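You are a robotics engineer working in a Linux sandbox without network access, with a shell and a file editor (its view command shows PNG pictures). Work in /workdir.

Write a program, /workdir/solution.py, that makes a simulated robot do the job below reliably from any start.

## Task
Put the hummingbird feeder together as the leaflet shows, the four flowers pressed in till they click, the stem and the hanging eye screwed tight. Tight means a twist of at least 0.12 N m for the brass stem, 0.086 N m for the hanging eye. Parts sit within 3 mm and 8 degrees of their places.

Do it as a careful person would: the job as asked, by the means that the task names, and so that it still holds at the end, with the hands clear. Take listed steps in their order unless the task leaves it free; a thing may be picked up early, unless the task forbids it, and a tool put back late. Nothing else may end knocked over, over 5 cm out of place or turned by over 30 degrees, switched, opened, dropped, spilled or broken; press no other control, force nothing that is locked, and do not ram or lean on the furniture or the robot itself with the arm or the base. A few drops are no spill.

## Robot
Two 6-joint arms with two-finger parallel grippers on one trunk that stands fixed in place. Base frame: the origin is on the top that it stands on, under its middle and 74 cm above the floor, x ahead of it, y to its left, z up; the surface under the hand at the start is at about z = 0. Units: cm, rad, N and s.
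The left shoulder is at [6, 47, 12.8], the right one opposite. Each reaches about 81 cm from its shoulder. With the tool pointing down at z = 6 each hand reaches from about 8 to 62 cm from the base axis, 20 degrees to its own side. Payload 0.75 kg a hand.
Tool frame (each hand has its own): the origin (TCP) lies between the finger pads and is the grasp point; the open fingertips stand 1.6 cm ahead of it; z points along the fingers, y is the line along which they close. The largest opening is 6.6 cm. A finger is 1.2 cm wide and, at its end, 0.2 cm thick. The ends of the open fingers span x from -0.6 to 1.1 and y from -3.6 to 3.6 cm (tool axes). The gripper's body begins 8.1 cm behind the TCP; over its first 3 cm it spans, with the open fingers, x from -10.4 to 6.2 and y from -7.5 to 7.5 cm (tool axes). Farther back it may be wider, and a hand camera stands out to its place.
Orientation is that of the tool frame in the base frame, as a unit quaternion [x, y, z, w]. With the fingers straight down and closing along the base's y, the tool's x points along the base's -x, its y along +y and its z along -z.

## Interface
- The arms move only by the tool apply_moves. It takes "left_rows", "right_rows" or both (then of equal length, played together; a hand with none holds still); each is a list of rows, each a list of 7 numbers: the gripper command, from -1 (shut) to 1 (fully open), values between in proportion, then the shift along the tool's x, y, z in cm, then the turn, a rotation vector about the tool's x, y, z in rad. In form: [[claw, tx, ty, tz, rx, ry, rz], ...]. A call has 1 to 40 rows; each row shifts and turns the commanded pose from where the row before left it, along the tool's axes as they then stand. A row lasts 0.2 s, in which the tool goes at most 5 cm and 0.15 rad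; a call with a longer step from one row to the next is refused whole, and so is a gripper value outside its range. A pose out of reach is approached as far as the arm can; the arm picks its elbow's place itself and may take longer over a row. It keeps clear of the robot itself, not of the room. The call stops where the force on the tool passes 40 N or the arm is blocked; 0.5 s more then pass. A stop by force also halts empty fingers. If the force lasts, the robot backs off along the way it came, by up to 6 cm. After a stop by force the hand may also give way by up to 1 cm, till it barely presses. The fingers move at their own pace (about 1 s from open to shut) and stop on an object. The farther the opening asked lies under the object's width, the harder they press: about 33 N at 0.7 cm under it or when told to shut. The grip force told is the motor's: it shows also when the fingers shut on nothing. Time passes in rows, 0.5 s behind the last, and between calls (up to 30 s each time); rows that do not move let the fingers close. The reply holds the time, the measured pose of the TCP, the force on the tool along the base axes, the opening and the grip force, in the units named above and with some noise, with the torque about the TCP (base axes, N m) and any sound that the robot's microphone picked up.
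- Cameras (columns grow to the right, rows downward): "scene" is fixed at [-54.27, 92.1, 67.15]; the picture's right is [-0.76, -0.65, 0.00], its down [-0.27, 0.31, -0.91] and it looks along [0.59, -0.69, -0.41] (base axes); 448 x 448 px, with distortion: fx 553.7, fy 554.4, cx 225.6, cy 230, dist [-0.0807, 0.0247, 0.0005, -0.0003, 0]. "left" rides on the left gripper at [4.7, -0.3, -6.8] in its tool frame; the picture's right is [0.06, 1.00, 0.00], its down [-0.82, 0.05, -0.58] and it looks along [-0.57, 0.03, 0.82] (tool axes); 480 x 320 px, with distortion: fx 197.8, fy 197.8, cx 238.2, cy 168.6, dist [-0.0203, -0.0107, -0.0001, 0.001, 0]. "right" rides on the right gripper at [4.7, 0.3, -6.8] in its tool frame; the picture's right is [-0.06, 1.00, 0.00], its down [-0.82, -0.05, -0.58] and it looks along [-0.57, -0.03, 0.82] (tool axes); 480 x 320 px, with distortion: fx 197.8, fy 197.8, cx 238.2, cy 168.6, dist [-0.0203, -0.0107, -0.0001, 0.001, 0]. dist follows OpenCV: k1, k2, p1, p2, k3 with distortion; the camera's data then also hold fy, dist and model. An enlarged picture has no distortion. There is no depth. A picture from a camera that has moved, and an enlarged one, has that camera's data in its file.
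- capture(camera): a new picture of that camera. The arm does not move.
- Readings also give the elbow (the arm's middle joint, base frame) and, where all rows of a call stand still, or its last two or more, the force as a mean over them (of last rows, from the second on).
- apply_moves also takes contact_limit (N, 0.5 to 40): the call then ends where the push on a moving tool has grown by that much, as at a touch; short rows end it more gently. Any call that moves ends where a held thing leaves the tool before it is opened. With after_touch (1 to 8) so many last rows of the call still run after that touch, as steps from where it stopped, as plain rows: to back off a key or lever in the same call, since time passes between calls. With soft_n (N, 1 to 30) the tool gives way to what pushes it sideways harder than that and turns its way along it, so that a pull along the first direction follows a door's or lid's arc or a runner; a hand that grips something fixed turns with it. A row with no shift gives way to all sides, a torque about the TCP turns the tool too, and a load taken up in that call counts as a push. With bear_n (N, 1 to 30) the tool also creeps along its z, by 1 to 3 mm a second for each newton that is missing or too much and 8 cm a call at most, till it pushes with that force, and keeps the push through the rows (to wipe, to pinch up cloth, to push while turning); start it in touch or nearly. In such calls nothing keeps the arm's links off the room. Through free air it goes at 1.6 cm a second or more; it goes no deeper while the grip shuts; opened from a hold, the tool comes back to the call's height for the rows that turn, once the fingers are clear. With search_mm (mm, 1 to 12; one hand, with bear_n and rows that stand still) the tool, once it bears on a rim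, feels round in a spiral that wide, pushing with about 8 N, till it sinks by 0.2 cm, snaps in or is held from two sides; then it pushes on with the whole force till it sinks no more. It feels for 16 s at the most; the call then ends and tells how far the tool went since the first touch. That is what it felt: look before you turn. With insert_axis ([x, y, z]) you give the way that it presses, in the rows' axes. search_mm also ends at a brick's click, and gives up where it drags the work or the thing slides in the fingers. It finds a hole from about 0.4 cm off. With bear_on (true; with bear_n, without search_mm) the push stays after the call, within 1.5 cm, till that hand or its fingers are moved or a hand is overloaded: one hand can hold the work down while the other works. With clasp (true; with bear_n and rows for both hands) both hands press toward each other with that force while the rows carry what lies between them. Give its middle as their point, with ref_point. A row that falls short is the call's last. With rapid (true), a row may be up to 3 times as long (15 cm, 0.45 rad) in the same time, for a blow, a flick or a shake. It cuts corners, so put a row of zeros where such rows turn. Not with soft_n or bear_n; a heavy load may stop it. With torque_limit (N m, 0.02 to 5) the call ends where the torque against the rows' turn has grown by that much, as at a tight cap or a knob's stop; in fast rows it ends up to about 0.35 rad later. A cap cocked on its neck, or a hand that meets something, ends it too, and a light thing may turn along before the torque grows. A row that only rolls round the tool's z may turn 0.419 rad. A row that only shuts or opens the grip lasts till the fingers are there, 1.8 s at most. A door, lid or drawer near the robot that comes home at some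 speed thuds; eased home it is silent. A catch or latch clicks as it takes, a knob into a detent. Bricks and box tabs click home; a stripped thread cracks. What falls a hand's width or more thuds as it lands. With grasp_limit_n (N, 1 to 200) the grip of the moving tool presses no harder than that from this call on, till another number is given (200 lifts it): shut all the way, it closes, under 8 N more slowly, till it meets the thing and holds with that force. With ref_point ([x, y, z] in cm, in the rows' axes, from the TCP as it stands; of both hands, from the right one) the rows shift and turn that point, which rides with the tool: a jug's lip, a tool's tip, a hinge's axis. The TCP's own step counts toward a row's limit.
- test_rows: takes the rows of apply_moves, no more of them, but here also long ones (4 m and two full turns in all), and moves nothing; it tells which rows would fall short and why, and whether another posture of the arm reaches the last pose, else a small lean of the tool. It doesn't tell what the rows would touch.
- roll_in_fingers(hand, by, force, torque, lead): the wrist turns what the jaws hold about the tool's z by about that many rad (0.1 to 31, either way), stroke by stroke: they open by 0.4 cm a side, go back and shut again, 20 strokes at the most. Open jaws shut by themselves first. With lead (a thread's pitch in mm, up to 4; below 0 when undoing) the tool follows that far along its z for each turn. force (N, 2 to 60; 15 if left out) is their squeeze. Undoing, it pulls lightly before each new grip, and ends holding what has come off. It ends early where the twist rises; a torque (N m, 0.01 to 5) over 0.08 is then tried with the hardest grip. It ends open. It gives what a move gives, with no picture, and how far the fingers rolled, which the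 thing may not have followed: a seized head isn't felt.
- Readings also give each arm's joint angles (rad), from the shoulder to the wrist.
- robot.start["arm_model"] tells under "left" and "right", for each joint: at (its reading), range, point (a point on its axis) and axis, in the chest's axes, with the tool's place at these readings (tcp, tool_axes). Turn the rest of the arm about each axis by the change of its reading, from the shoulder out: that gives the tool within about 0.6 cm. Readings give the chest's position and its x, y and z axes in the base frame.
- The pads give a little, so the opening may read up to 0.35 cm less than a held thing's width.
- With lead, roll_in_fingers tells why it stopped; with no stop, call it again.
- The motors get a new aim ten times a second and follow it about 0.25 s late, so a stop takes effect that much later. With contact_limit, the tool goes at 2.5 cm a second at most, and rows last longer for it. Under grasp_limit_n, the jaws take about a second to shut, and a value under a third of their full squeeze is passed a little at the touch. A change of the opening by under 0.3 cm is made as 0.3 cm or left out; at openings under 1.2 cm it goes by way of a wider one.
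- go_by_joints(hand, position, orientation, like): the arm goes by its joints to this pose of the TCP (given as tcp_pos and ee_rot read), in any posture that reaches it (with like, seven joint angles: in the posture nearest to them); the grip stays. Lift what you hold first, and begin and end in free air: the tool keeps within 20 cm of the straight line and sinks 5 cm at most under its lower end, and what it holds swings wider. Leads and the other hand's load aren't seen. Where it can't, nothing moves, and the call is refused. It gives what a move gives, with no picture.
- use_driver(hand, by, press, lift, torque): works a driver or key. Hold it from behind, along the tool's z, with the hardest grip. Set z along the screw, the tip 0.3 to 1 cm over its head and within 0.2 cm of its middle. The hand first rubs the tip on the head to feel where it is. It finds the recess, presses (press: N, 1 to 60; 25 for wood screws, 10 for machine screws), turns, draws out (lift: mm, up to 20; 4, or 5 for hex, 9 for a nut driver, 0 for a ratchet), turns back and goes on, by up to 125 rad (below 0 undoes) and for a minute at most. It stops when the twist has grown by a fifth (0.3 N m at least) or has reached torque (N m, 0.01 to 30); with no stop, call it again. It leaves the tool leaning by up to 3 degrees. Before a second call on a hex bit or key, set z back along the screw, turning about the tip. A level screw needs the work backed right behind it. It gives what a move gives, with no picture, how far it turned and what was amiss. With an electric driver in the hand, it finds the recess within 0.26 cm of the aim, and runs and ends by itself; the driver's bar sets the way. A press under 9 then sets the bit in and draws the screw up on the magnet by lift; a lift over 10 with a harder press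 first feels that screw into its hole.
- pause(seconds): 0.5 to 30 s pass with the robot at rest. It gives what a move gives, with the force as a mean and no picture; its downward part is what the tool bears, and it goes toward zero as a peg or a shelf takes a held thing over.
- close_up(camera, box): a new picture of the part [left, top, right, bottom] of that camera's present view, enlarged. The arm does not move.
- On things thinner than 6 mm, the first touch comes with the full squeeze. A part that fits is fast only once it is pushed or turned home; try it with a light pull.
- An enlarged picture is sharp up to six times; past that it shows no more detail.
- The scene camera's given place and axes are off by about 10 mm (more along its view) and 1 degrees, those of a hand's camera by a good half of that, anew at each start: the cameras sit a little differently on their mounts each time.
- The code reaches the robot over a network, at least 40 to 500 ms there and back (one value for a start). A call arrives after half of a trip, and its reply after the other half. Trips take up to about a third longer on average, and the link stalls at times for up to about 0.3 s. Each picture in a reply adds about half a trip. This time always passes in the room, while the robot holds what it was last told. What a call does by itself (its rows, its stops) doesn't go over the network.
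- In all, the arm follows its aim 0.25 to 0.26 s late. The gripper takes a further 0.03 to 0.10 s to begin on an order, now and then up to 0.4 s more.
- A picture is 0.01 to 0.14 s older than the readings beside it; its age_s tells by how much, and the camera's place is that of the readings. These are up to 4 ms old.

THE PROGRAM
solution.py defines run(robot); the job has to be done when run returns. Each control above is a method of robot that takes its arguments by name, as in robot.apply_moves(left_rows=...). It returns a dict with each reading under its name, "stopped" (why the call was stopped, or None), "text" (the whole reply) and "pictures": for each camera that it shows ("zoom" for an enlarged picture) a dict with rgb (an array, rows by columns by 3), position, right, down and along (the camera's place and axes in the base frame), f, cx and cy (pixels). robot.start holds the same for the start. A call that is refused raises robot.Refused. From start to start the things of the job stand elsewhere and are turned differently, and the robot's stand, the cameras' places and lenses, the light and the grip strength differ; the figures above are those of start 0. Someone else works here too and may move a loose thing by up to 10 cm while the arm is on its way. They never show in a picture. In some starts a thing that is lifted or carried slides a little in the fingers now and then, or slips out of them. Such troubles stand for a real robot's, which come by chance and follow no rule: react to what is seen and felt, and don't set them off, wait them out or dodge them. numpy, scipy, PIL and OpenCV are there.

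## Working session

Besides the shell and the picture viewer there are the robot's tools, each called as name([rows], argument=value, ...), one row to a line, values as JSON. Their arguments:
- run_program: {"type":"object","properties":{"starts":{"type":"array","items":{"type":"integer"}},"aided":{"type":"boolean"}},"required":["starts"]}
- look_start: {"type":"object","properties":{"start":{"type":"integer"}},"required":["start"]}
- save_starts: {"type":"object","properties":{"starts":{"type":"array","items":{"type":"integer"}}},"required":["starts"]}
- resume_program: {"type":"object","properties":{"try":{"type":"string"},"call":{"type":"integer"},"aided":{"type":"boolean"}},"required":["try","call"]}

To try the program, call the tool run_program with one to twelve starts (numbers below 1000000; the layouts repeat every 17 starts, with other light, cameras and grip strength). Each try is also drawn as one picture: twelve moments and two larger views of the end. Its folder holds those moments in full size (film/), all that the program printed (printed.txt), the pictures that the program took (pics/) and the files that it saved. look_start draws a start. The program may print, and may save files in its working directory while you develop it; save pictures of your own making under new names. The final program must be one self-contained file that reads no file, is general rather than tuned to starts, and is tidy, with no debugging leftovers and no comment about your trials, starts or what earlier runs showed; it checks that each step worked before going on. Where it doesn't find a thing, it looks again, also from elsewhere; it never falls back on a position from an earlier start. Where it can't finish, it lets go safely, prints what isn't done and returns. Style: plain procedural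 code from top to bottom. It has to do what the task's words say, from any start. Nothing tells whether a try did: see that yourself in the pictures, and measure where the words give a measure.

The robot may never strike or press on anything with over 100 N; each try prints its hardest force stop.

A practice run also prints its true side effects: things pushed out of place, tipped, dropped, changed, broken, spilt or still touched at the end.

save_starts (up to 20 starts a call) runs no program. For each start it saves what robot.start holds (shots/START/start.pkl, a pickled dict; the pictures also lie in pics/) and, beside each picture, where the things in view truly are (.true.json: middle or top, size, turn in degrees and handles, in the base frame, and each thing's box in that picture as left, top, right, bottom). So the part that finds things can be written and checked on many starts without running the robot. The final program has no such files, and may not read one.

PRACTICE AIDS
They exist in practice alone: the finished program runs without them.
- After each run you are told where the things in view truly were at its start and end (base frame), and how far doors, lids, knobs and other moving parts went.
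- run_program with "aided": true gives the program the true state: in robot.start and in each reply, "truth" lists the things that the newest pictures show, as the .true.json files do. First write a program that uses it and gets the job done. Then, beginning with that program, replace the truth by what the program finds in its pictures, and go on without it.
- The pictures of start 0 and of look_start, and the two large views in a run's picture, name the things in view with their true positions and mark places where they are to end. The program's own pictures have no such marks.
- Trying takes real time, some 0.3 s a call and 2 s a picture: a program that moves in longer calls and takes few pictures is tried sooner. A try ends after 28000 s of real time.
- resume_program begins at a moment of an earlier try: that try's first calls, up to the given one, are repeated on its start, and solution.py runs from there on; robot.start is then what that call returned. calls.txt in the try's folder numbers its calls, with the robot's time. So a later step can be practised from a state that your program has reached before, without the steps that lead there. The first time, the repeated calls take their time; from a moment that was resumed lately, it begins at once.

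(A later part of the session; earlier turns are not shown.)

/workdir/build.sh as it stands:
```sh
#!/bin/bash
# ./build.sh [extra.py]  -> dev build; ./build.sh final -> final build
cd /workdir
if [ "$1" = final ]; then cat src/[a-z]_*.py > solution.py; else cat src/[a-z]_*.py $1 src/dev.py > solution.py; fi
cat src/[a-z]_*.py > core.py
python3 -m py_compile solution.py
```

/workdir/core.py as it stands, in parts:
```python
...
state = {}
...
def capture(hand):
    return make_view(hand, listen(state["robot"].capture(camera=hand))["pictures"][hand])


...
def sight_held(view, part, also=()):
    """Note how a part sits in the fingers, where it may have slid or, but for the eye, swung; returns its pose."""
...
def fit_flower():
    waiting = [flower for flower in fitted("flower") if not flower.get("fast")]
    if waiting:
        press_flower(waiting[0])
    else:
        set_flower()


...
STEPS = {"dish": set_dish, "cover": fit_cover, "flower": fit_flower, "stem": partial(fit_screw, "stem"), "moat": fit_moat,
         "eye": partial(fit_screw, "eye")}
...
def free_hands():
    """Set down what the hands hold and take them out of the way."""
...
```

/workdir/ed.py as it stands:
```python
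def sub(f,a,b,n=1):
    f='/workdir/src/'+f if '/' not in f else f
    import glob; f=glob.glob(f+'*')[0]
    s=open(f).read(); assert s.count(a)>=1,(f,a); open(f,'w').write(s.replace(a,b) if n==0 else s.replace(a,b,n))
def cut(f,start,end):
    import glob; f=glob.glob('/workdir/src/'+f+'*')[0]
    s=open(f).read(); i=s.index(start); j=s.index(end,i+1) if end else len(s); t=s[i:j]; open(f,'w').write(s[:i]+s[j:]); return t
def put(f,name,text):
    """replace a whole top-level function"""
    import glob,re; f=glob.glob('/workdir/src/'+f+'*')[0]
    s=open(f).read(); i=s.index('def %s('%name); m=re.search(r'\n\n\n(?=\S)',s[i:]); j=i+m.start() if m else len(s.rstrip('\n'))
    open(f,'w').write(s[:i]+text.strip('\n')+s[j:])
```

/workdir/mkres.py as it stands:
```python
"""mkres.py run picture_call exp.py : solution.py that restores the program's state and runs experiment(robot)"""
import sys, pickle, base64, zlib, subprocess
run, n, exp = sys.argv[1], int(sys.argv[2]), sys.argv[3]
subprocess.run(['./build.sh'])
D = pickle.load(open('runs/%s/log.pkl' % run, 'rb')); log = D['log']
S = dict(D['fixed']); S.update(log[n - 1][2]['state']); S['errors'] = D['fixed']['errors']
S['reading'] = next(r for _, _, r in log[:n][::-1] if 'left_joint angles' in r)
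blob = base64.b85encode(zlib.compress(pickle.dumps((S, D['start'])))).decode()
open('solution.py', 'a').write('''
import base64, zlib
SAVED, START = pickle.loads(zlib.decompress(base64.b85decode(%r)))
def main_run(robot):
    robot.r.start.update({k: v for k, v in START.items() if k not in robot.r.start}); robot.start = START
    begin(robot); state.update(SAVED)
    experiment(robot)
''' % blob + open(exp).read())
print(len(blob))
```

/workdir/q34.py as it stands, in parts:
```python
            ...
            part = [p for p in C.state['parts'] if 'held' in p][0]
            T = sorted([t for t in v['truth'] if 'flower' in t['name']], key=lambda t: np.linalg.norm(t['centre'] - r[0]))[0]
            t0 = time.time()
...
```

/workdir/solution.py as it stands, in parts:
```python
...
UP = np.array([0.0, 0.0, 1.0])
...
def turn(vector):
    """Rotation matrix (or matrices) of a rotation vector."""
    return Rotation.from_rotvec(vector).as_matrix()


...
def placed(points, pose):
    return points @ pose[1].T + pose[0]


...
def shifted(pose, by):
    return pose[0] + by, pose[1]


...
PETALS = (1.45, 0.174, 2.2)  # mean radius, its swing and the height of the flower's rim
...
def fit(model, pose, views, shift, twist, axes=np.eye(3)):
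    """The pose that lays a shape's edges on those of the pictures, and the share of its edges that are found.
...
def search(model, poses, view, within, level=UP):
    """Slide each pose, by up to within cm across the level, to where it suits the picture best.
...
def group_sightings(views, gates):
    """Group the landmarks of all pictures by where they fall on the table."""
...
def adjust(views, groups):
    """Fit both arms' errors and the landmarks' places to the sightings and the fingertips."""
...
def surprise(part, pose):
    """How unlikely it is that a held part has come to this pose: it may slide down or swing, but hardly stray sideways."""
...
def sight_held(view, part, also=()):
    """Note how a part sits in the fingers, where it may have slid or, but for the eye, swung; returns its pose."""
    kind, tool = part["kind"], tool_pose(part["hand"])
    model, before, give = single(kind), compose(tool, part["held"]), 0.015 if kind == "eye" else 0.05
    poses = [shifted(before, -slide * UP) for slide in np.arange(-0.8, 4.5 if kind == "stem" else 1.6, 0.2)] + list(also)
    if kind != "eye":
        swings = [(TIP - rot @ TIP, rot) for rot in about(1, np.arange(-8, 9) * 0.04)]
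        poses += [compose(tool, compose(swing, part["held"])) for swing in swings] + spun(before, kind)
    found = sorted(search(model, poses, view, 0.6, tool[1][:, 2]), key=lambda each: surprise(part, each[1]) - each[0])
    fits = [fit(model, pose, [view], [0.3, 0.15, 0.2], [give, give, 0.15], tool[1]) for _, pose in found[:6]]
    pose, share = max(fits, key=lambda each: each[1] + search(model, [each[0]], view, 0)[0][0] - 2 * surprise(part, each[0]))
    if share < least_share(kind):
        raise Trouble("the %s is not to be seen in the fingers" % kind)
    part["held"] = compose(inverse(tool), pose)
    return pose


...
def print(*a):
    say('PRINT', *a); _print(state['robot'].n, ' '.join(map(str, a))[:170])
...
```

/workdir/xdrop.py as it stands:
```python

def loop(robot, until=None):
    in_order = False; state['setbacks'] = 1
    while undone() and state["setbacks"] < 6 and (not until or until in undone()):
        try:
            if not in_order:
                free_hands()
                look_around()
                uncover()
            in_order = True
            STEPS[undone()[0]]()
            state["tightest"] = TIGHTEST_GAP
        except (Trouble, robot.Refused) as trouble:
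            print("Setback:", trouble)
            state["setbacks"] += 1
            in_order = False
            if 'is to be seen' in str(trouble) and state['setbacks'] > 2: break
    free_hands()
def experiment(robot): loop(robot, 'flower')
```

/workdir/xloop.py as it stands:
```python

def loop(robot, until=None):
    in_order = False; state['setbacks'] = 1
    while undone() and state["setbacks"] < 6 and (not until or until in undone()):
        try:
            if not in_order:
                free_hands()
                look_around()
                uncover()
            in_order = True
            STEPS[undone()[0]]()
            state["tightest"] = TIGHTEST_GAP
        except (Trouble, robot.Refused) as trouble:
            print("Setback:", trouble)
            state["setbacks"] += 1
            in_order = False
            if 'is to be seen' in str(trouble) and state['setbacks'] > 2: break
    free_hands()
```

```bash
cd /workdir && export OMP_NUM_THREADS=1 OPENBLAS_NUM_THREADS=1 && sed -i "s/T = sorted(\[t for t in v\['truth'\] if 'flower' in t\['name'\]\], key=lambda t: np.linalg.norm(t\['centre'\] - r\[0\]))\[0\]/T = (sorted([t for t in v['truth'] if 'flower' in t['name']], key=lambda t: np.linalg.norm(t['centre'] - r[0])) + [dict(tilt=0, centre=r[0])])[0]/" q34.py && (python3 q34.py 062 > o1.txt &  python3 q34.py 056 > o2.txt; wait); cat o1.txt o2.txt; cat mkloop.sh
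```

```text
as is 108 [2.28 0.46 0.76 0.36] [0.59 0.62 0.7  0.78]
wide 108 [2.28 0.46 0.76 0.47] [0.59 0.62 0.7  0.78]
062_start55 572 true 55 tilt err 47 -> 47 share 0.55 -> 0.55 diff 0.00
062_start55 578 true 47 tilt err 45 -> 45 share 0.54 -> 0.54 diff 0.00
062_start58 489 true 0 tilt err 55 -> 55 share 0.77 -> 0.77 diff 0.00
as is 100 [0.72 0.41 0.76 0.37] [0.6  0.66 0.71 0.78]
wide 100 [0.72 0.41 0.76 0.47] [0.6  0.66 0.71 0.78]
#!/bin/bash
(cat xloop.py; echo "def experiment(robot): loop(robot, '$3')") > xdrop.py
python3 mkres.py $1 $2 xdrop.py
```

```bash
cd /workdir && export OMP_NUM_THREADS=1 OPENBLAS_NUM_THREADS=1 && python3 - <<'E'
from ed import *
sub('i', '''    fits = [fit(model, pose, [view], [0.3, 0.15, 0.2], [give, give, 0.15], tool[1]) for _, pose in found[:6]]
    pose, share = max(fits, key=lambda each: each[1] + search(model, [each[0]], view, 0)[0][0] - 2 * surprise(part, each[0]))
''', '''    fits = [refit(pose) for _, pose in found[:6]]
    pose, share = max(fits, key=lambda each: each[1] + search(model, [each[0]], view, 0)[0][0] - 2 * surprise(part, each[0]))
    if kind == "flower":  # its petals also let it tip toward one finger
        rim, rots = placed(PETALS[2] * UP, pose), turn(np.outer([-0.35, -0.18, 0.18, 0.35], tool[1][:, 0]))
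        found = search(model, [(rim + rot @ (pose[0] - rim), rot @ pose[1]) for rot in rots], view, 0.4, tool[1][:, 2])
        pose = max([refit(each) for _, each in found] + [(pose, share + 0.06)], key=lambda each: each[1])[0]
''')
sub('i', '''    poses = [shifted(before, -slide * UP)''', '''    refit = partial(fit, model, views=[view], shift=[0.3, 0.15, 0.2], twist=[give, give, 0.15], axes=tool[1])
    poses = [shifted(before, -slide * UP)''')
E
./build.sh && cat xloop.py && ./mkloop.sh 069_start69 414 flower && grep -n "def loop" -A3 solution.py | head
```

```text
def loop(robot, until=None):
    in_order = False; state['setbacks'] = 1
    while undone() and state["setbacks"] < 6 and (not until or until in undone()):
        try:
            if not in_order:
                free_hands()
                look_around()
                uncover()
            in_order = True
            STEPS[undone()[0]]()
            state["tightest"] = TIGHTEST_GAP
        except (Trouble, robot.Refused) as trouble:
            print("Setback:", trouble)
            state["setbacks"] += 1
            in_order = False
            if 'is to be seen' in str(trouble) and state['setbacks'] > 2: break
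    free_hands()
20228
2200:def loop(robot, until=None):
2201-    in_order = False; state['setbacks'] = 1
2202-    while undone() and state["setbacks"] < 6 and (not until or until in undone()):
2203-        try:
```

```bash
cd /workdir && cat > xheld.py <<'E'

def experiment(robot):
    global fetch
    part = [p for p in state['parts'] if 'held' in p][0]; hand = part['hand']
    sight_held(capture(hand), part)
    old = fetch; fetch = lambda kind: (hand, part)
    STEPS[part['kind']](); fetch = old
    if part['kind'] == 'flower' and not part.get('fast'): fit_flower()
    free_hands(); capture('left')
E
python3 mkres.py 069_start69 414 xheld.py
```

```text
20228
```

resume_program(try="069_start69", call=414, aided=true)

```text
start 69: the program ran to its end; ended at 871 s after 44 calls; force stops 0; side effects: none; picture: runs/070_start69/film.png
truly, at the start (base frame, cm): nectar dish middle [22.9, -6.8, 3.0], turned 40.0 degrees; feeder cover middle [23.4, 26.4, 1.4], turned 143.0 degrees; ant moat middle [39.9, -22.1, 1.0], turned -90.0 degrees; feeder flower middle [41.9, -15.5, 1.1], turned -153.0 degrees; feeder flower middle [11.5, -21.8, 1.1], turned 176.0 degrees; feeder flower middle [39.6, -38.4, 1.1], turned -109.0 degrees; feeder flower middle [49.8, -28.4, 1.1], turned -20.0 degrees; brass stem middle [29.4, -30.5, 7.3], turned 97.0 degrees; hanging eye middle [39.8, -9.4, 0.7], turned -58.0 degrees; small drying block middle [27.1, -34.9, 1.3], turned -83.0 degrees
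truly, at the end (base frame, cm): nectar dish middle [19.8, 0.4, 3.0], turned -49.0 degrees; feeder cover middle [19.8, 0.4, 3.5], turned -169.0 degrees; ant moat middle [39.9, -22.1, 1.0], turned -90.0 degrees; feeder flower middle [15.2, -0.5, 3.4], turned 73.0 degrees; feeder flower middle [19.0, 5.0, 3.4], turned 83.0 degrees; feeder flower middle [20.7, -4.2, 3.4], turned -19.0 degrees; feeder flower middle [24.5, 1.3, 3.4], turned -37.0 degrees; brass stem middle [29.4, -30.5, 7.3], turned 97.0 degrees; hanging eye middle [39.8, -9.4, 0.7], turned -58.0 degrees; small drying block middle [27.1, -34.9, 1.3], turned -83.0 degrees
44 calls 44 real 66 cpu 6 clock 870.3
```

```bash
cd /workdir && cut -c1-170 runs/070_start69/trace.txt | head -30; python3 mkres.py 069_start73 684 xheld.py
```

```text
   1   803  sight_held: 0.65 flower [ 22.16 -21.02   3.31] t55 | true t55 err [ 0.16 -0.02  0.21]  held [-0.11  0.62  2.79] ax [ 0.12 -0.33]
   1   803  set_flower =====
   1   803   enter flower
   7   815    sight_held: 0.75 flower [19.38  2.57  6.2 ] t20 | true t20 err [ 0.18 -0.23  0.2 ]  held [-0.06  0.64  2.8 ] ax [ 0.11 -0.34]
   7   815    sight_feeder: 0.67 cover [19.98  0.21  3.6 ] t0 | true t0 err [ 0.18 -0.19  0.1 ] lean [ 0.   -0.01]
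   7   815    aim: move [ 2.23  0.07 -1.79] true z -1.10
  16   828    sink: True gap -0.07 R tip [18.95  4.87  4.39] push -4.5 w 2.76
  18   831  press_flower =====
  24   839   sight_feeder: 0.62 cover [19.95  0.18  3.61] t1 | true t0 err [ 0.15 -0.22  0.11] lean [ 0.   -0.01]
  24   839   sight_standing: 0.82 flower [19.1   4.77  3.68] t1 | true t0 err [ 0.2  -0.23  0.18]
  33   850   heard: snap
  35   853   sink: False gap 1.03 R tip [19.14  4.77  4.71] push 12.0 w 0.00
  38   856  free_hands =====
21372
```

resume_program(try="069_start73", call=684, aided=true)

```text
start 73: the program ran to its end; ended at 1419 s after 39 calls; force stops 0; side effects: none; picture: runs/071_start73/film.png
truly, at the start (base frame, cm): nectar dish middle [21.1, 3.8, 3.0], turned 73.0 degrees; feeder cover middle [19.2, 28.9, 1.4], turned -88.0 degrees; ant moat middle [42.6, 6.0, 1.0], turned 175.0 degrees; feeder flower middle [37.1, -16.7, 1.1], turned 137.0 degrees; feeder flower middle [37.4, -9.3, 1.1], turned 28.0 degrees; feeder flower middle [4.7, -18.8, 1.1], turned 24.0 degrees; brass stem middle [29.3, -16.5, 7.3], turned 90.0 degrees; hanging eye middle [28.3, -33.8, 0.7], turned 65.0 degrees; small drying block middle [26.5, -20.5, 1.3], turned -90.0 degrees; feeder leaflet middle [59.8, -2.0, 13.3], turned -85.0 degrees
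truly, at the end (base frame, cm): nectar dish middle [19.8, -1.3, 3.0], turned 158.0 degrees; feeder cover middle [19.9, -1.2, 3.5], turned -165.0 degrees; ant moat middle [19.8, -1.3, 14.3], turned 162.0 degrees; feeder flower middle [18.6, 3.3, 3.4], turned 29.0 degrees; feeder flower middle [24.4, 0.0, 3.4], turned 143.0 degrees; feeder flower middle [21.1, -5.8, 3.4], turned 91.0 degrees; feeder flower middle [15.3, -2.5, 3.4], turned -28.0 degrees; brass stem middle [19.8, -1.3, 10.5], turned -121.0 degrees; hanging eye middle [28.3, -33.8, 0.7], turned 65.0 degrees; small drying block middle [26.5, -20.5, 1.3], turned -90.0 degrees
39 calls 39 real 77 cpu 6 clock 1418.2
```

```bash
cd /workdir && ./build.sh && cp solution.py sol_072dev.py && ./build.sh final && wc solution.py && (python3 -m pyflakes solution.py 2>&1 | head; true) && python3 - <<'E'
import ast, re
s = open('solution.py').read(); t = ast.parse(s)
names = [n.name for n in t.body if isinstance(n, (ast.FunctionDef, ast.ClassDef))]
for n in t.body:
    if isinstance(n, ast.Assign):
        names += [x.id for tg in n.targets for x in ast.walk(tg) if isinstance(x, ast.Name)]
    if isinstance(n, (ast.Import, ast.ImportFrom)): names += [(a.asname or a.name) for a in n.names]
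print('unused:', [n for n in names if len(re.findall(r'\b%s\b' % n, s)) < 2])
print('dups:', [n for n in set(names) if names.count(n) > 1])
print('longest line', max(map(len, s.splitlines())))
print([l for l in s.splitlines() if re.search(r'truth|open\(|pickle|debug|TODO|trial|start \d', l)])
E
cat src/c_pictures.py src/f_calibration.py
```

```text
  2103  13045 101441 solution.py
python3.13: No module named pyflakes
unused: ['run']
dups: []
longest line 137
[]


# ---------------------------------------------------------------- pictures

def make_view(hand, picture):
    """A picture without distortion, with its colour maps and the arm's posture."""
    rgb = picture["rgb"]
    lens = np.array([[picture["f"], 0, picture["cx"]], [0, picture.get("fy", picture["f"]), picture["cy"]], [0, 0, 1]])
    if "dist" in picture:
        maps = cv2.initUndistortRectifyMap(lens, np.array(picture["dist"], float), None, lens, rgb.shape[1::-1], cv2.CV_32F)
        rgb = cv2.remap(rgb, *maps, cv2.INTER_CUBIC, borderMode=cv2.BORDER_REPLICATE)
    axes = np.column_stack([picture["right"], picture["down"], picture["along"]])
    return {"hand": hand, "q": joints(hand), "lens": lens, "opening": opening(hand), "zoom": max(1.0, lens[0, 0] / 210),
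            "rgb": cv2.GaussianBlur(rgb.astype(np.float32), (0, 0), 0.6), "tcp": read_pose(hand)[0],
            "read": (np.array(picture["position"], float), Rotation.from_matrix(axes).as_matrix())}


def capture(hand):
    return make_view(hand, listen(state["robot"].capture(camera=hand))["pictures"][hand])


def look(hand, points):
    """An enlargement of where these points show, unless they fill the picture anyway, and the whole picture."""
    view = capture(hand)
    pixels, size = project(view, points), np.array(view["rgb"].shape[1::-1])
    half = size * max((np.ptp(pixels, axis=0) / size).max() * 0.6, 0.13)
    if half[0] > 0.36 * size[0]:
        return [view]
    middle = np.clip((pixels.min(axis=0) + pixels.max(axis=0)) / 2, half, size - half)
    box = [int(edge) for edge in (*(middle - half), *(middle + half))]
    return [make_view(hand, state["robot"].close_up(camera=hand, box=box)["pictures"]["zoom"]), view]


def hiding(view, clouds):
    """The view with what lies behind these clouds of points left out."""
    mask = np.zeros(view["rgb"].shape[:2], np.uint8)
    for cloud in clouds:
        pixels = project(view, cloud)
        if (pixels > -999).all():
            cv2.fillConvexPoly(mask, cv2.convexHull(pixels.round().astype(np.int32)), 1)
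    return dict(view, covered=cv2.dilate(mask, np.ones((7, 7))) > 0)


def true_cameras(hand, q, pos, rot, errors):
    """Camera poses as read (one or many), corrected by joint offsets and the mount's error."""
    read_pos, read_rot, _ = forward(hand, q)
    true_pos, true_rot, _ = forward(hand, q + errors[:6])
    back = np.swapaxes(read_rot, -1, -2)
    offset = back @ (pos - read_pos)[..., None] + errors[6:9, None]
    return true_pos + (true_rot @ offset)[..., 0], true_rot @ turn(errors[9:]) @ back @ rot


def camera(view):
    if "camera" not in view:
        view["camera"] = true_cameras(view["hand"], view["q"], *view["read"], state["errors"][view["hand"]])
    return view["camera"]


def tool_at(view):
    return corrected(view["hand"], view["q"], view["tcp"])


def project(view, points, pose=None):
    """Pixels of base-frame points; far outside the picture for points behind the camera."""
    pos, rot = pose or camera(view)
    image = (points - pos) @ rot @ view["lens"].T
    return np.where(image[..., 2:] > 1, image[..., :2] / np.maximum(image[..., 2:], 1), -9999.0)


def at_height(view, pixels, z):
    """Where the rays through these pixels meet a level plane."""
    pos, rot = camera(view)
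    rays = np.concatenate([pixels, np.ones_like(pixels[..., :1])], axis=-1) @ np.linalg.inv(view["lens"]).T @ rot.T
    return pos + rays * (z - pos[2]) / np.minimum(rays[..., 2:], -0.05)


def sample(image, pixels, outside=np.nan):
    return map_coordinates(image, np.moveaxis(pixels, -1, 0)[::-1], order=1, cval=outside, output=np.float32)


def tints(rgb):
    """Log ratios red/green and green/blue, and log brightness."""
    red, green, blue = np.moveaxis(np.log(rgb + 8), -1, 0)
    return red - green, green - blue, np.maximum(red, green)


def learn_wood(hand, views):
    """Note how this camera renders the table top; all colours are judged against it."""
    warm, gold, light = np.concatenate([np.reshape(tints(v["rgb"]), (3, -1))[:, ::7] for v in views], axis=1)
    wood = (warm > 0.08) & (warm < 0.45) & (gold > 0.2) & (gold < 0.8) & (light > 4.4)
    state["wood"][hand] = np.median([warm[wood], gold[wood], light[wood]], axis=1)


def surfaces(warm, gold, light):
    """Maps that are above zero where tints, taken against the wood's, show each kind of surface."""
    return {"yellow": np.minimum(gold - 0.3, warm + 0.4),
            "brass": np.minimum(gold - 0.15, warm + 0.4),
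            "green": np.minimum(-0.42 - warm, gold + 0.45),
            "red": np.minimum(warm - 0.7 * gold - 0.24, light + 1.5),
            "pale": np.min([-0.15 - gold, light + 0.9, 0.15 - warm], axis=0),
            "wood": np.min([0.25 - gold, gold + 0.15, 0.22 - warm, warm + 0.3, light + 1.0], axis=0)}


def against_wood(view):
    return np.array(tints(view["rgb"])) - state["wood"][view["hand"]][:, None, None]


def colours(view):
    if "colours" not in view:
        view["colours"] = surfaces(*against_wood(view))
    return view["colours"]


def finger_mask(view):
    """True where the fingers, at their present opening, cover the picture."""
    if "fingers" not in view:
        pos, rot = tool_at(view)
        mask = np.zeros(view["rgb"].shape[:2], np.uint8)
        for finger in finger_points(view["opening"]):
            points = pos + finger[finger[:, 2] > -6.5] @ rot.T
            cam_pos, cam_rot = camera(view)
            pixels = project(view, points[(points - cam_pos) @ cam_rot[:, 2] > 1.2])
            cv2.fillConvexPoly(mask, cv2.convexHull(pixels.round().astype(np.int32)), 1)
        grow = 2 * int(view["lens"][0, 0] / 100) + 1
        view["fingers"] = cv2.dilate(mask, np.ones((grow, grow))) > 0
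    return view["fingers"]


def in_sight(view, points, pixels):
    """Which points lie in the picture and are hidden neither by the fingers nor by what they hold."""
    pos, rot = tool_at(view)
    local = (points - pos) @ rot
    mask = finger_mask(view)
    inside = np.all((pixels > 3) & (pixels < np.subtract(mask.shape[::-1], 4)), axis=1)
    x, y = np.where(inside, pixels.T, 0).astype(int)
    between = (abs(local[:, 1]) < view["opening"] / 2 - 0.05) & (local[:, 2] < 1.5)
    return inside & (between | ~mask[y, x]) & ~view.get("covered", np.zeros_like(mask))[y, x]


def finger_points(width):
    """Points on the outline of each finger, in the tool frame."""
    points = []
    for z in (1.55, 0.6, -0.5, -1.7, -3.0, -4.2, -6.0, -7.5):
        half, thick = min(0.5 + 0.42 * (1.55 - z), 2.85), min(0.22 + 0.38 * (1.55 - z), 2.3)
        points += [(0.3 + x, width / 2 + y, z) for x in (-half, 0, half) for y in (0, thick)]
    return np.array(points), np.array(points) * [1, -1, 1]


def blobs(view, score, z):
    """Whole patches where score is above zero: middle pixel, area at height z, fill, share of wood round them."""
    fine = cv2.resize(score, None, fx=3, fy=3, interpolation=cv2.INTER_LINEAR) > 0
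    hidden, wood = finger_mask(view).astype(np.float32), colours(view)["wood"]
    pos, rot = camera(view)
    found = []
    for outline in cv2.findContours(fine.astype(np.uint8), cv2.RETR_EXTERNAL, cv2.CHAIN_APPROX_SIMPLE)[0]:
        hull = cv2.convexHull(outline)
        moments = cv2.moments(hull)
        if moments["m00"] < 90:
            continue
        middle = (np.array([moments["m10"], moments["m01"]]) / moments["m00"] + 0.5) / 3 - 0.5
        rim = (hull[:, 0] + 0.5) / 3 - 0.5
        ray = at_height(view, middle, z) - pos
        if sample(hidden, rim + 2 * unit(rim - middle), 1).max() > 0 or ray[2] > -0.45 * np.linalg.norm(ray):
            continue
        depth = ray @ rot[:, 2]
        found.append({"pixel": middle, "fill": cv2.contourArea(outline) / moments["m00"],
                      "area": moments["m00"] / 9 * (depth / view["lens"][0, 0]) ** 2 * depth / np.linalg.norm(ray),
                      "on wood": np.mean(sample(wood, rim + 4 * unit(rim - middle), 0) > 0)})
    return found


# ---------------------------------------------------------------- calibration

# Spread of the six joint offsets, the camera's shift and the camera's turn on its mount.
ERROR_SPREAD = np.array([0.03, 0.012, 0.012, 0.06, 0.025, 0.06] + [0.7] * 3 + [0.011] * 3)
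FINGERTIP = np.array([0.79, 3.3, 1.5])
# Landmark kinds: height, how well it is known, and the pixel noise of a sighting.
LANDMARKS = {"cover": (1.35, 0.03, 0.3), "dish": (2.95, 0.1, 0.5), "moat": (1.0, 0.05, 0.4),
             "flower": (1.6, 0.7, 0.6), "socket": (1.6, 0.03, 0.4)}
# Survey poses of the left hand: x, y, z, yaw, lean toward x, lean toward y; mirrored for the right.
SURVEY = [(32, 7, 29, -0.2, -0.3, -0.3), (32, 4, 28, 2.6, 0.3, -0.3), (35, 21, 28, 2.7, 0.3, 0.0),
          (18, 16, 29, 2.5, 0.3, -0.2), (17, 11, 29, 3.0, 0.3, 0.3), (25, 7, 28, 3.0, 0.3, 0.2),
          (27, 7, 27, 0.5, 0.3, 0.1), (11, 7, 26, 0.6, -0.3, -0.3), (15, 16, 30, 0.8, -0.2, -0.3),
          (25, 27, 28, 1.0, -0.3, -0.2), (32, 31, 24, 0.3, -0.2, -0.2)]


def find_fingertips(views):
    """Pixels of the open fingers' outer corners: the fingers are what stays dark in every picture."""
    light = np.sort([v["rgb"][..., 0] for v in views], axis=0)[-2]
    finger, table = np.percentile(light[110:220], [10, 75])
    dark = cv2.resize(light, None, fx=4, fy=4, interpolation=cv2.INTER_LINEAR) < (finger + table) / 2
    pixels = (np.argwhere(dark)[:, ::-1] + 0.5) / 4 - 0.5
    pixels = pixels[(pixels[:, 1] > 90) & (pixels[:, 1] < 210)]
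    tips = []
    for side in (-1, 1):
        own = pixels[side * (pixels[:, 0] - light.shape[1] / 2) > 0]
        ahead = own @ [-0.7 * side, -1]
        tips.append(own[ahead > ahead.max() - 0.3].mean(axis=0))
    return np.array(tips)


def on_wood(view, spot, radius):
    """The share of bare wood on a ring round a spot of the table, as far as it is in sight."""
    points = circle(radius, 0, 40) + spot * [1, 1, 0]
    pixels = project(view, points)
    pixels = pixels[in_sight(view, points, pixels)]
    return np.sum(sample(colours(view)["wood"], pixels) > 0) / (len(pixels) + 4)


def find_big_part(view, kind):
    """Pixel of the middle of the cover, the dish or the moat, if this picture shows it well."""
    model, mask = single(kind), (colours(view)[COLOUR[kind]] > 0) & ~finger_mask(view)
    _, _, stats, middles = cv2.connectedComponentsWithStats(cv2.morphologyEx(np.uint8(mask), cv2.MORPH_OPEN, np.ones((3, 3))))
    fits = []
    for area, middle in zip(stats[1:, 4], middles[1:]):
        spot = at_height(view, middle, 1.0) - UP
        size = area * (np.linalg.norm(spot - camera(view)[0]) / view["lens"][0, 0]) ** 2 / (np.pi * RADIUS[kind] ** 2)
        if 0.15 < size < 1.6 and on_wood(view, spot, RADIUS[kind] + 2) > 0.5:
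            pose, found = locate(model, spun((spot, np.eye(3)), kind, 0.15), [view], 0.5 * RADIUS[kind], 1.5, [0.05, 0.05, 0.1])
            fits.append((found * len(outline(model, pose, view)[0]) / len(outline(model, pose, view, True)[0]), pose))
    found, pose = max(fits, key=lambda each: each[0], default=(0, None))
    return [(kind, project(view, middle_of(model, pose)))] if found > 0.35 else []


def find_landmarks(view):
    """(kind, pixel) of the things in a picture that mark fixed points."""
    light = np.log(view["rgb"][..., 0] + 8)
    shade = cv2.medianBlur((light * 40).astype(np.uint8), 21) / np.float32(40) - light
    found = [("flower", b["pixel"]) for b in blobs(view, colours(view)["yellow"] - 0.08, 1.6)
             if 4.0 < b["area"] < 9.0 and b["fill"] > 0.85 and b["on wood"] > 0.6]
    found += [("socket", b["pixel"]) for b in blobs(view, shade - 0.3, 1.6)
              if 0.4 < b["area"] < 1.6 and b["fill"] > 0.92 and b["on wood"] > 0.8]
    return found + [each for kind in ("cover", "dish", "moat") for each in find_big_part(view, kind)]


def group_sightings(views, gates):
    """Group the landmarks of all pictures by where they fall on the table."""
    groups = []
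    for kind, gate in gates.items():
        seen = [(i, pixel) for i, view in enumerate(views) for k, pixel in view["landmarks"] if k == kind]
        spots = np.reshape([at_height(views[i], pixel, LANDMARKS[kind][0]) for i, pixel in seen], (-1, 3))
        left = np.ones(len(seen), bool)
        while left.any():
            near = (np.linalg.norm(spots[:, None] - spots, axis=2) < gate) & left & left[:, None]
            members = np.flatnonzero(near[near.sum(axis=1).argmax()])
            left[members] = False
            if len({seen[m][0] for m in members}) > 2:
                groups.append({"kind": kind, "point": np.median(spots[members], axis=0),
                               "seen": [seen[m] for m in members]})
    return groups


def adjust(views, groups):
    """Fit both arms' errors and the landmarks' places to the sightings and the fingertips."""
    q, lens = (np.array([v[key] for v in views]) for key in ("q", "lens"))
    pos, rot = (np.array([v["read"][k] for v in views]) for k in (0, 1))
    own = {hand: np.array([v["hand"] == hand for v in views]) for hand in HANDS}
    which = np.array([i for g in groups for i, _ in g["seen"]], int)
    what = np.array([n for n, g in enumerate(groups) for _ in g["seen"]], int)
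    pixels = np.reshape([pixel for g in groups for _, pixel in g["seen"]], (-1, 2))
    height, slack, noise = np.reshape([LANDMARKS[g["kind"]] for g in groups], (-1, 3)).T

    def misfit(x):
        cam_pos, cam_rot, points, parts = pos.copy(), rot.copy(), x[24:].reshape(-1, 3), []
        for hand, errors in zip(HANDS, x[:24].reshape(2, 12) * ERROR_SPREAD):
            mine = own[hand]
            cam_pos[mine], cam_rot[mine] = true_cameras(hand, q[mine], pos[mine], rot[mine], errors)
            tcp, tool, _ = forward(hand, q[mine] + errors[:6])
            tips = tcp[:, None] + FINGERTIP * [[1, -1, 1], [1, 1, 1]] @ np.swapaxes(tool, 1, 2)
            image = (tips - cam_pos[mine, None]) @ cam_rot[mine] @ np.swapaxes(lens[mine], 1, 2)
            parts.append((np.mean(image[..., :2] / image[..., 2:], axis=0) - state["tips"][hand]).ravel() / 0.4)
        image = ((points[what] - cam_pos[which])[:, None] @ cam_rot[which] @ np.swapaxes(lens[which], 1, 2))[:, 0]
        off = (image[:, :2] / image[:, 2:] - pixels) / noise[what, None]
        off /= (1 + (off ** 2).sum(axis=1, keepdims=True) / 4) ** 0.3
        return np.concatenate([off.ravel(), *parts, x[:24], (points[:, 2] - height) / slack])

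    start = np.concatenate([state["errors"][hand] / ERROR_SPREAD for hand in HANDS] + [g["point"] for g in groups])
    x = least_squares(misfit, start, method="lm", max_nfev=40 * len(start)).x
    state["errors"] = dict(zip(HANDS, x[:24].reshape(2, 12) * ERROR_SPREAD))
    for group, point in zip(groups, x[24:].reshape(-1, 3)):
        group["point"] = point
    for view in views:
        view.pop("fingers", None)
        view.pop("camera", None)


def survey_pose(hand, x, y, z, yaw, lean_x, lean_y):
    side = SIDE[hand]
    return np.array([x, side * y, z], float), pointing_down(side * yaw, (lean_x, side * lean_y))


def calibrate(views):
    """Find both arms' joint offsets and camera mounts from the survey's pictures."""
    for hand in HANDS:
        own = [v for v in views if v["hand"] == hand]
        learn_wood(hand, own)
        state["tips"][hand] = find_fingertips(own)
    adjust(views, [])
    for view in views:
        view["landmarks"] = find_landmarks(view)
    single_parts = dict.fromkeys(("cover", "dish", "moat"), 8.0)
    for gates in (single_parts, single_parts | {"flower": 2.2}, dict.fromkeys(LANDMARKS, 1.6), dict.fromkeys(LANDMARKS, 1.2)):
        groups = group_sightings(views, gates)
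        adjust(views, groups)
    return groups
```

```bash
cd /workdir && cat src/g_finding.py; sed -n 1,60p src/h_room.py
```

```text
# ---------------------------------------------------------------- finding things

PLAN_CELL = 0.25
PLAN = np.stack(np.meshgrid(np.arange(-20, 66, PLAN_CELL), np.arange(-62, 62, PLAN_CELL), indexing="ij"), axis=-1)
BLOCK = np.array([5.0, 10.5, 1.6])  # half width, half length, height
SOCKETS = np.array([[-2.6, y] for y in (-7.5, -2.5, 2.5, 7.5)])
# How far each part's axis may be tipped when it lies at rest.
PROPPED = 1.5
REST_TILTS = {"dish": [0], "cover": [0, 0.12, 0.22, 0.32, 0.42], "flower": [0, np.pi, 0.92, PROPPED, 2.0],
              "stem": [0, 1.66, 1.85, 1.45, 1.2], "moat": [0, np.pi, 1.47], "eye": [0, 1.81, PROPPED]}
LIKELY, CERTAIN = 0.75, 1.2  # scores of recognise
NEEDED = {"cover": 1, "dish": 1, "moat": 1, "stem": 1, "flower": 4, "eye": 1}


def plan_cells(points):
    cells = np.round((points[..., :2] - PLAN[0, 0]) / PLAN_CELL).astype(int)
    return tuple(np.moveaxis(np.clip(cells, 0, np.subtract(PLAN.shape[:2], 1)), -1, 0))


def blurred(image, width):
    return cv2.GaussianBlur(np.float32(image), (0, 0), width / PLAN_CELL)


def plan_view(views, floors=0.0):
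    """The tints of the table from straight above, as the median of the views; those of wood where none sees it."""
    points = np.dstack([PLAN, np.full(PLAN.shape[:2], 1.2) + floors]).reshape(-1, 3)
    layers = []
    for view in views:
        pixels = project(view, points)
        seen = in_sight(view, points, pixels) & (unit(points - camera(view)[0])[:, 2] < -0.45)
        layer = cv2.remap(np.float32(np.dstack(against_wood(view))), np.float32(pixels.reshape(PLAN.shape)), None, cv2.INTER_LINEAR)
        layers.append(np.where(seen.reshape(*PLAN.shape[:2], 1), layer, np.inf))
    count = np.isfinite(layers).sum(axis=0)
    middle = np.take_along_axis(np.sort(layers, axis=0), np.array([np.maximum(count - 1, 0) // 2, count // 2]), axis=0)
    return np.moveaxis(np.where(count > 0, middle.mean(axis=0), 0), -1, 0), count[..., 0]


def shade(plan):
    """How much darker than their surroundings the spots of the plan are."""
    return cv2.medianBlur(np.uint8(np.clip(plan[2] * 50 + 180, 0, 255)), 25) / 50 - 3.6 - plan[2]


def filled_hull(mask):
    """The convex hull of a mask's largest patch."""
    borders = cv2.findContours(np.uint8(mask), cv2.RETR_EXTERNAL, cv2.CHAIN_APPROX_SIMPLE)[0]
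    hull = np.zeros(mask.shape, np.uint8)
    if borders:
        cv2.fillConvexPoly(hull, cv2.convexHull(max(borders, key=cv2.contourArea)), 1)
    return hull > 0


def grown(mask, by):
    return distance_transform_edt(~mask, sampling=PLAN_CELL) <= by


def find_table(plan, count):
    """The open table top, and the heights of what stands fixed there: walls, the robot's feet and leaning pole, the leaflet."""
    maps = surfaces(*plan)
    bases = np.min([np.linalg.norm(PLAN - spot[:2], axis=2) for spot in state["shoulder"].values()], axis=0)
    pole = np.linalg.norm(np.maximum(abs(PLAN + [10, 0]) - [10, 0], 0), axis=2)
    feet = np.select([abs(PLAN[..., 1]) > 57, pole < 2.5, pole < 5, bases < 7, bases < 10.5], [90, 21.5 - 3 * PLAN[..., 0], 11, 18, 2.5])
    top = filled_hull(~grown((maps["wood"] < 0) | (count == 0), 0.5))
    rim = grown(~top | (PLAN[..., 0] > PLAN[-2, 0, 0]), 1.5)
    paper = grown(~grown((maps["pale"] < 0) | (plan[2] < -0.6), 0.3), 0.8) & top & (PLAN[..., 0] > 20)
    patches = cv2.connectedComponents(np.uint8(paper))[1]
    leaflet = filled_hull(np.isin(patches, patches[paper & rim]))
    depth = np.cumsum(grown(leaflet, 0.5), axis=0) * PLAN_CELL
    return ~grown(~top | (feet > 0) | (depth > 0), 0.5), np.maximum(np.minimum(2.1 * depth, 28), feet)


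def find_block(plan):
    """The pose of the drying block, by its row of sockets and its outline."""
    dark = np.minimum(blurred(shade(plan), 0.25) - blurred(abs(shade(plan)), 1.2), 0.3) * state["table"]
    edges = np.minimum(np.hypot(*np.gradient(blurred(plan[2], 0.2))), 0.1)
    rim = np.vstack([np.linspace(-BLOCK[:2], BLOCK[:2] * way, 20) for way in ([1, -1], [-1, 1])])
    spots, best = PLAN[dark > 0.05], (-np.inf, None)
    for rot in about(2, np.arange(0, 2 * np.pi, 0.02)):
        middles = spots - rot[:2, :2] @ SOCKETS[1]
        score = dark[plan_cells(middles[:, None] + SOCKETS @ rot[:2, :2].T)].sum(axis=1)
        score += 5 * edges[plan_cells(middles[:, None] + np.vstack([rim, -rim]) @ rot[:2, :2].T)].mean(axis=1)
        if score.max() > best[0]:
            best = score.max(), (np.append(middles[score.argmax()], 0), rot)
    return best[1]


def on_block(points, margin=0.0):
    pos, rot = state["block"]
    return np.all(abs((points[..., :2] - pos[:2]) @ rot[:2, :2]) < BLOCK[:2] + margin, axis=-1)


def likely_spots(plan, kind):
    """Where on the table the plan has this kind of part's colour, the best first."""
    maps = surfaces(*plan)
    match = np.clip(maps[COLOUR[kind]] / 0.1 + 0.5, 0, 1)
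    if COLOUR[kind] == "brass":
        match = np.maximum(match, np.clip(shade(plan) / 0.4 - 0.4, 0, 1)) * (np.maximum(maps["green"], maps["red"]) < 0)
    match = blurred(match * state["table"], 0.55 * RADIUS[kind])
    size = 2 * int(RADIUS[kind] / PLAN_CELL) + 1
    peaks = (match == cv2.dilate(match, np.ones((size, size)))) & (match > 0.2)
    return [np.append(spot, 0) for spot in PLAN[peaks][np.argsort(-match[peaks])]]


def resting(kind, spot, rot, floor):
    """The pose of a part turned by rot that lies on a floor with its middle over spot."""
    middle = rot @ UP * LENGTH[kind] / 2
    return np.append(spot[:2] - middle[:2], floor - (skin(kind) @ rot[2]).min()), rot


def floor_map(spots=PLAN, margin=0.0):
    """The height of what a part on each spot lies on: the table, the block, or the cover's plate or perch."""
    floors = BLOCK[2] * on_block(spots, margin)
    for part in state["parts"]:
        if part["kind"] == "cover" and "held" not in part:
            distance = np.linalg.norm(spots[..., :2] - part["pose"][0][:2], axis=-1) - margin
            floors = np.where(distance < RADIUS["cover"], part["pose"][0][2] + PORTS[0, 2] * (distance < 7.6), floors)
    return floors


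def floors_at(spot, kind):
    """The heights of what a part near this spot may lie on; the cover may hide the dish."""
    if kind == "cover":
        return [0.0, SEAT["cover"]]
    return sorted({float(floor_map(spot, margin)) for margin in (-1.5, 0, 1.0)})


def recognise(kind, spot, views, within):
    """Score and pose of the way of lying near a spot that explains the pictures best."""
    found = []
    for floor in floors_at(spot, kind):
        for tilt in REST_TILTS[kind]:
            level = abs(np.sin(tilt)) < 0.1
            rots = about(2, np.arange(0, 0.1 if level else 2 * np.pi, 0.2)) @ about(0, tilt)
            slides = [0, 2.4, 4.8] if kind == "stem" and not level else [0]  # the spot may be its thick foot
            poses = [resting(kind, spot + slide * rot[:, 2], rot, floor) for rot in rots for slide in slides]
            if level or kind == "flower" or tilt == PROPPED:
                step = 0.2 if level else 0.42 if kind == "flower" else 0.8
                poses = [each for pose in poses for each in spun(pose, kind, step)]
            give = (0.25, [0.03, 0.03, 0.2]) if level else (0.6, 0.2)
            pose, share = locate(single(kind), poses, views, within, [1, 1, give[0]], give[1])
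            match = np.mean([search(single(kind), [pose], view, 0)[0][0] for view in views])
            found.append((share + match - min(3 * (tipped(pose) - tilt) ** 2, 0.15), pose))
            if found[-1][0] > CERTAIN and level and len(views) > 1:
                return found[-1]
    return max(found, key=lambda each: each[0])


def best_views(views, spot, radius, count):
    """The views that show a spot whole and from nearest by."""
    points = circle(radius, 1.5, 12) + spot
    worth = [in_sight(view, points, project(view, points)).mean() ** 4 / np.linalg.norm(spot - camera(view)[0]) for view in views]
    return [views[i] for i in np.argsort(worth)[::-1][:count]]


def centre(part):
    return middle_of(single(part["kind"]), part["pose"])


def part_points(part):
    return placed(skin(part["kind"]), compose(tool_pose(part["hand"]), part["held"]) if "held" in part else part["pose"])


def surroundings(part, margin):
    return np.vstack([part_points(part)[::5] + way for way in circle(margin, 0, 6)])


def grounded(kind, pose):
    """A pose as it was seen, set down on what the part lies on."""
    lowest = placed(skin(kind), pose)[:, 2].min()
    return shifted(pose, UP * min((floor - lowest for floor in floors_at(middle_of(single(kind), pose), kind)), key=abs))


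def unclaimed(spot, parts):
    """Whether none of these parts stands on a spot."""
    return all(np.linalg.norm((centre(part) - spot)[:2]) > min(RADIUS[part["kind"]], 1.7) + 0.6 for part in parts)


def spot_parts(kind, views, plan):
    """The parts of a kind that the views may show, apart from those noted; less sure where a close look has failed before."""
    found = []
    for spot in [spot for spot in likely_spots(plan, kind) if unclaimed(spot, state["parts"])][:10]:
        score, pose = recognise(kind, spot, best_views(views, spot, RADIUS[kind] + 1, 4), 1.5 + 0.1 * RADIUS[kind])
        if score > LIKELY - 0.2:
            doubt = 0.2 * sum(not unclaimed(spot, [part]) for part in state["misread"] if part["kind"] == kind)
            found.append({"kind": kind, "pose": grounded(kind, pose), "score": score - doubt})
        if sum(part["score"] > 1.1 for part in found) >= missing(kind):
            break
    return found


def missing(kind):
    return NEEDED[kind] - sum(part["kind"] == kind for part in state["parts"])


def note_parts(views):
    """Note the parts that are missing. From afar flowers and the eye look alike, so the better fit gets a spot."""
    for kinds in (["cover"], ["dish"], ["moat"], ["stem"], ["flower", "eye"]):
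        plan = plan_view(views, floor_map())[0]
        found = [part for kind in filter(missing, kinds) for part in spot_parts(kind, views, plan)]
        for part in sorted(found, key=lambda part: -part["score"]):
            if missing(part["kind"]) and unclaimed(centre(part), state["parts"]):
                state["parts"].append(part)


def take_stock(views):
    """Note the table, the block and all parts."""
    plan, count = plan_view(views)
    state["table"], state["fixtures"] = find_table(plan, count)
    state["block"], state["parts"] = find_block(plan), []
    note_parts(views)


# ---------------------------------------------------------------- room to move

GAP_STEPS = np.array([0, 0.25, 0.5, 0.75, 1.0, 1.5, 2.0, 3.0, 4.0])
PEGS = np.array([[2.8, -4, 2.6], [2.8, 4, 2.6]])
# The gripper's rail, body, bracket and camera: opposite corners in the tool frame.
HAND_BOXES = [((-2.2, -7.5, -10), (2.2, 7.5, -7.6)), ((-4.2, -2.8, -22), (2.2, 2.8, -8)),
              ((-11.3, -2.5, -13.5), (-4, 2.5, -9)), ((2, -1, -9.4), (6.3, 1, -7.3))]
ELBOW_ROOM = 50.5  # how far to the side an elbow may go
TIGHTEST_GAP = 1.4  # how many times narrower than wished a gap may be, unless a part cannot be got at otherwise


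def arm_points(hand, q, width, load=None):
    """Points of the hand, its load and the forearm's underside at joint readings q, and the gap each needs."""
    boxes = [np.stack(np.meshgrid(*[np.linspace(a, b, int((b - a) / 1.8) + 2) for a, b in zip(*box)]), axis=-1) for box in HAND_BOXES]
    points = np.vstack([*finger_points(width), *[box.reshape(-1, 3) for box in boxes]])
    if load:
        points = np.vstack([points, placed(skin(load["kind"])[::11], load["held"])])
    pos, rot, elbow = forward(hand, np.nan_to_num(q) + state["errors"][hand][:6])
    wrist = pos - WRIST_TO_TCP * rot[..., 2]
    forearm = np.linspace(wrist, elbow, 15, axis=-2) - 3 * UP
    need = np.concatenate([np.interp(points[:, 2], [-7, 1.55], [1.3, 0.3]), np.full(15, 2.5)])
    return np.concatenate([points @ np.swapaxes(rot, -1, -2) + pos[..., None, :], forearm], axis=-2), need


def height_map(skip=None, planned=()):
    """How high the fixtures, the block's pegs, all parts but one and any planned parts stand on the table."""
    heights = state["fixtures"].copy()
    clouds = [part_points(part) for part in [*state["parts"], *planned] if part is not skip and "held" not in part]
    points = np.vstack(clouds + [placed(circle(0.3, 0) + peg, state["block"]) for peg in PEGS])
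    np.maximum.at(heights, plan_cells(points), points[:, 2])
    return np.float32(np.where(heights > 0, heights, -10))


def obstacles(hand=None, skip=None, planned=()):
    """For each spot of the table the greatest height within each of GAP_STEPS, and, for a hand, the other arm."""
    heights, sizes = height_map(skip, planned), 2 * np.round(GAP_STEPS[1:] / PLAN_CELL).astype(int) + 1
    relief = np.dstack([cv2.dilate(heights, cv2.getStructuringElement(cv2.MORPH_ELLIPSE, (size, size))) for size in sizes])
    other = OTHER.get(hand)
    return relief, other and KDTree(arm_points(other, joints(other), opening(other), load_of(other))[0])


def gaps_to_arm(arm, points):
    return arm.query(points, distance_upper_bound=4.5)[0] - 0.5


def gaps(around, points):
    """How far these points are from the obstacles around and from the block."""
    relief, other_arm = around
    gap = np.hypot(np.maximum(points[..., 2:] - relief[plan_cells(points)], 0), GAP_STEPS[:-1]).min(axis=-1)
    gap = np.minimum(gap, np.linalg.norm(np.maximum(abs(placed(points, inverse(state["block"]))) - BLOCK, 0), axis=-1))
    if other_arm:
        gap = np.minimum(gap, gaps_to_arm(other_arm, points))
    return np.maximum(gap, 1e-3)


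def strain(hand, q):
    """How near postures come to the joints' ends and to full stretch; infinite where they cannot be had."""
    q = np.nan_to_num(q)
```

```bash
cd /workdir && python3 - <<'E'
from ed import *
sub('f', '''        groups = group_sightings(views, gates)
        adjust(views, groups)
    return groups
''', '''        adjust(views, group_sightings(views, gates))
''')
E
./build.sh final && cp solution.py sol_072final.py && rm -rf src_old_072 && cp -r src src_old_072 && grep -n "def sight_held" -A22 solution.py && tail -30 solution.py
```

```text
1324:def sight_held(view, part, also=()):
1325-    """Note how a part sits in the fingers, where it may have slid or, but for the eye, swung; returns its pose."""
1326-    kind, tool = part["kind"], tool_pose(part["hand"])
1327-    model, before, give = single(kind), compose(tool, part["held"]), 0.015 if kind == "eye" else 0.05
1328-    refit = partial(fit, model, views=[view], shift=[0.3, 0.15, 0.2], twist=[give, give, 0.15], axes=tool[1])
1329-    poses = [shifted(before, -slide * UP) for slide in np.arange(-0.8, 4.5 if kind == "stem" else 1.6, 0.2)] + list(also)
1330-    if kind != "eye":
1331-        swings = [(TIP - rot @ TIP, rot) for rot in about(1, np.arange(-8, 9) * 0.04)]
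1332-        poses += [compose(tool, compose(swing, part["held"])) for swing in swings] + spun(before, kind)
1333-    found = sorted(search(model, poses, view, 0.6, tool[1][:, 2]), key=lambda each: surprise(part, each[1]) - each[0])
1334-    fits = [refit(pose) for _, pose in found[:6]]
1335-    pose, share = max(fits, key=lambda each: each[1] + search(model, [each[0]], view, 0)[0][0] - 2 * surprise(part, each[0]))
1336-    if kind == "flower":  # its petals also let it tip toward one finger
1337-        rim, rots = placed(PETALS[2] * UP, pose), turn(np.outer([-0.35, -0.18, 0.18, 0.35], tool[1][:, 0]))
1338-        found = search(model, [(rim + rot @ (pose[0] - rim), rot @ pose[1]) for rot in rots], view, 0.4, tool[1][:, 2])
1339-        pose = max([refit(each) for _, each in found] + [(pose, share + 0.06)], key=lambda each: each[1])[0]
1340-    if share < least_share(kind):
1341-        raise Trouble("the %s is not to be seen in the fingers" % kind)
1342-    part["held"] = compose(inverse(tool), pose)
1343-    return pose
1344-
1345-
1346-def check_grip(part):


def undone():
    return [kind for kind in STEPS if sum(bool(part.get("fast")) for part in fitted(kind)) < NEEDED[kind]]


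def run(robot):
    begin(robot)
    views = survey()
    calibrate(views)
    take_stock(views)
    in_order = True
    while undone() and state["setbacks"] < MOST_SETBACKS:
        try:
            if not in_order:
                free_hands()
                look_around()
                uncover()
            in_order = True
            STEPS[undone()[0]]()
            state["tightest"] = TIGHTEST_GAP
        except (Trouble, robot.Refused) as trouble:
            print("Setback:", trouble)
            state["setbacks"] += 1
            in_order = False
    try:
        free_hands()
    except (Trouble, robot.Refused) as trouble:
        print("The hands are not clear:", trouble)
    print("Not done: " + ", ".join(undone()) if undone() else "The feeder is put together.")
```

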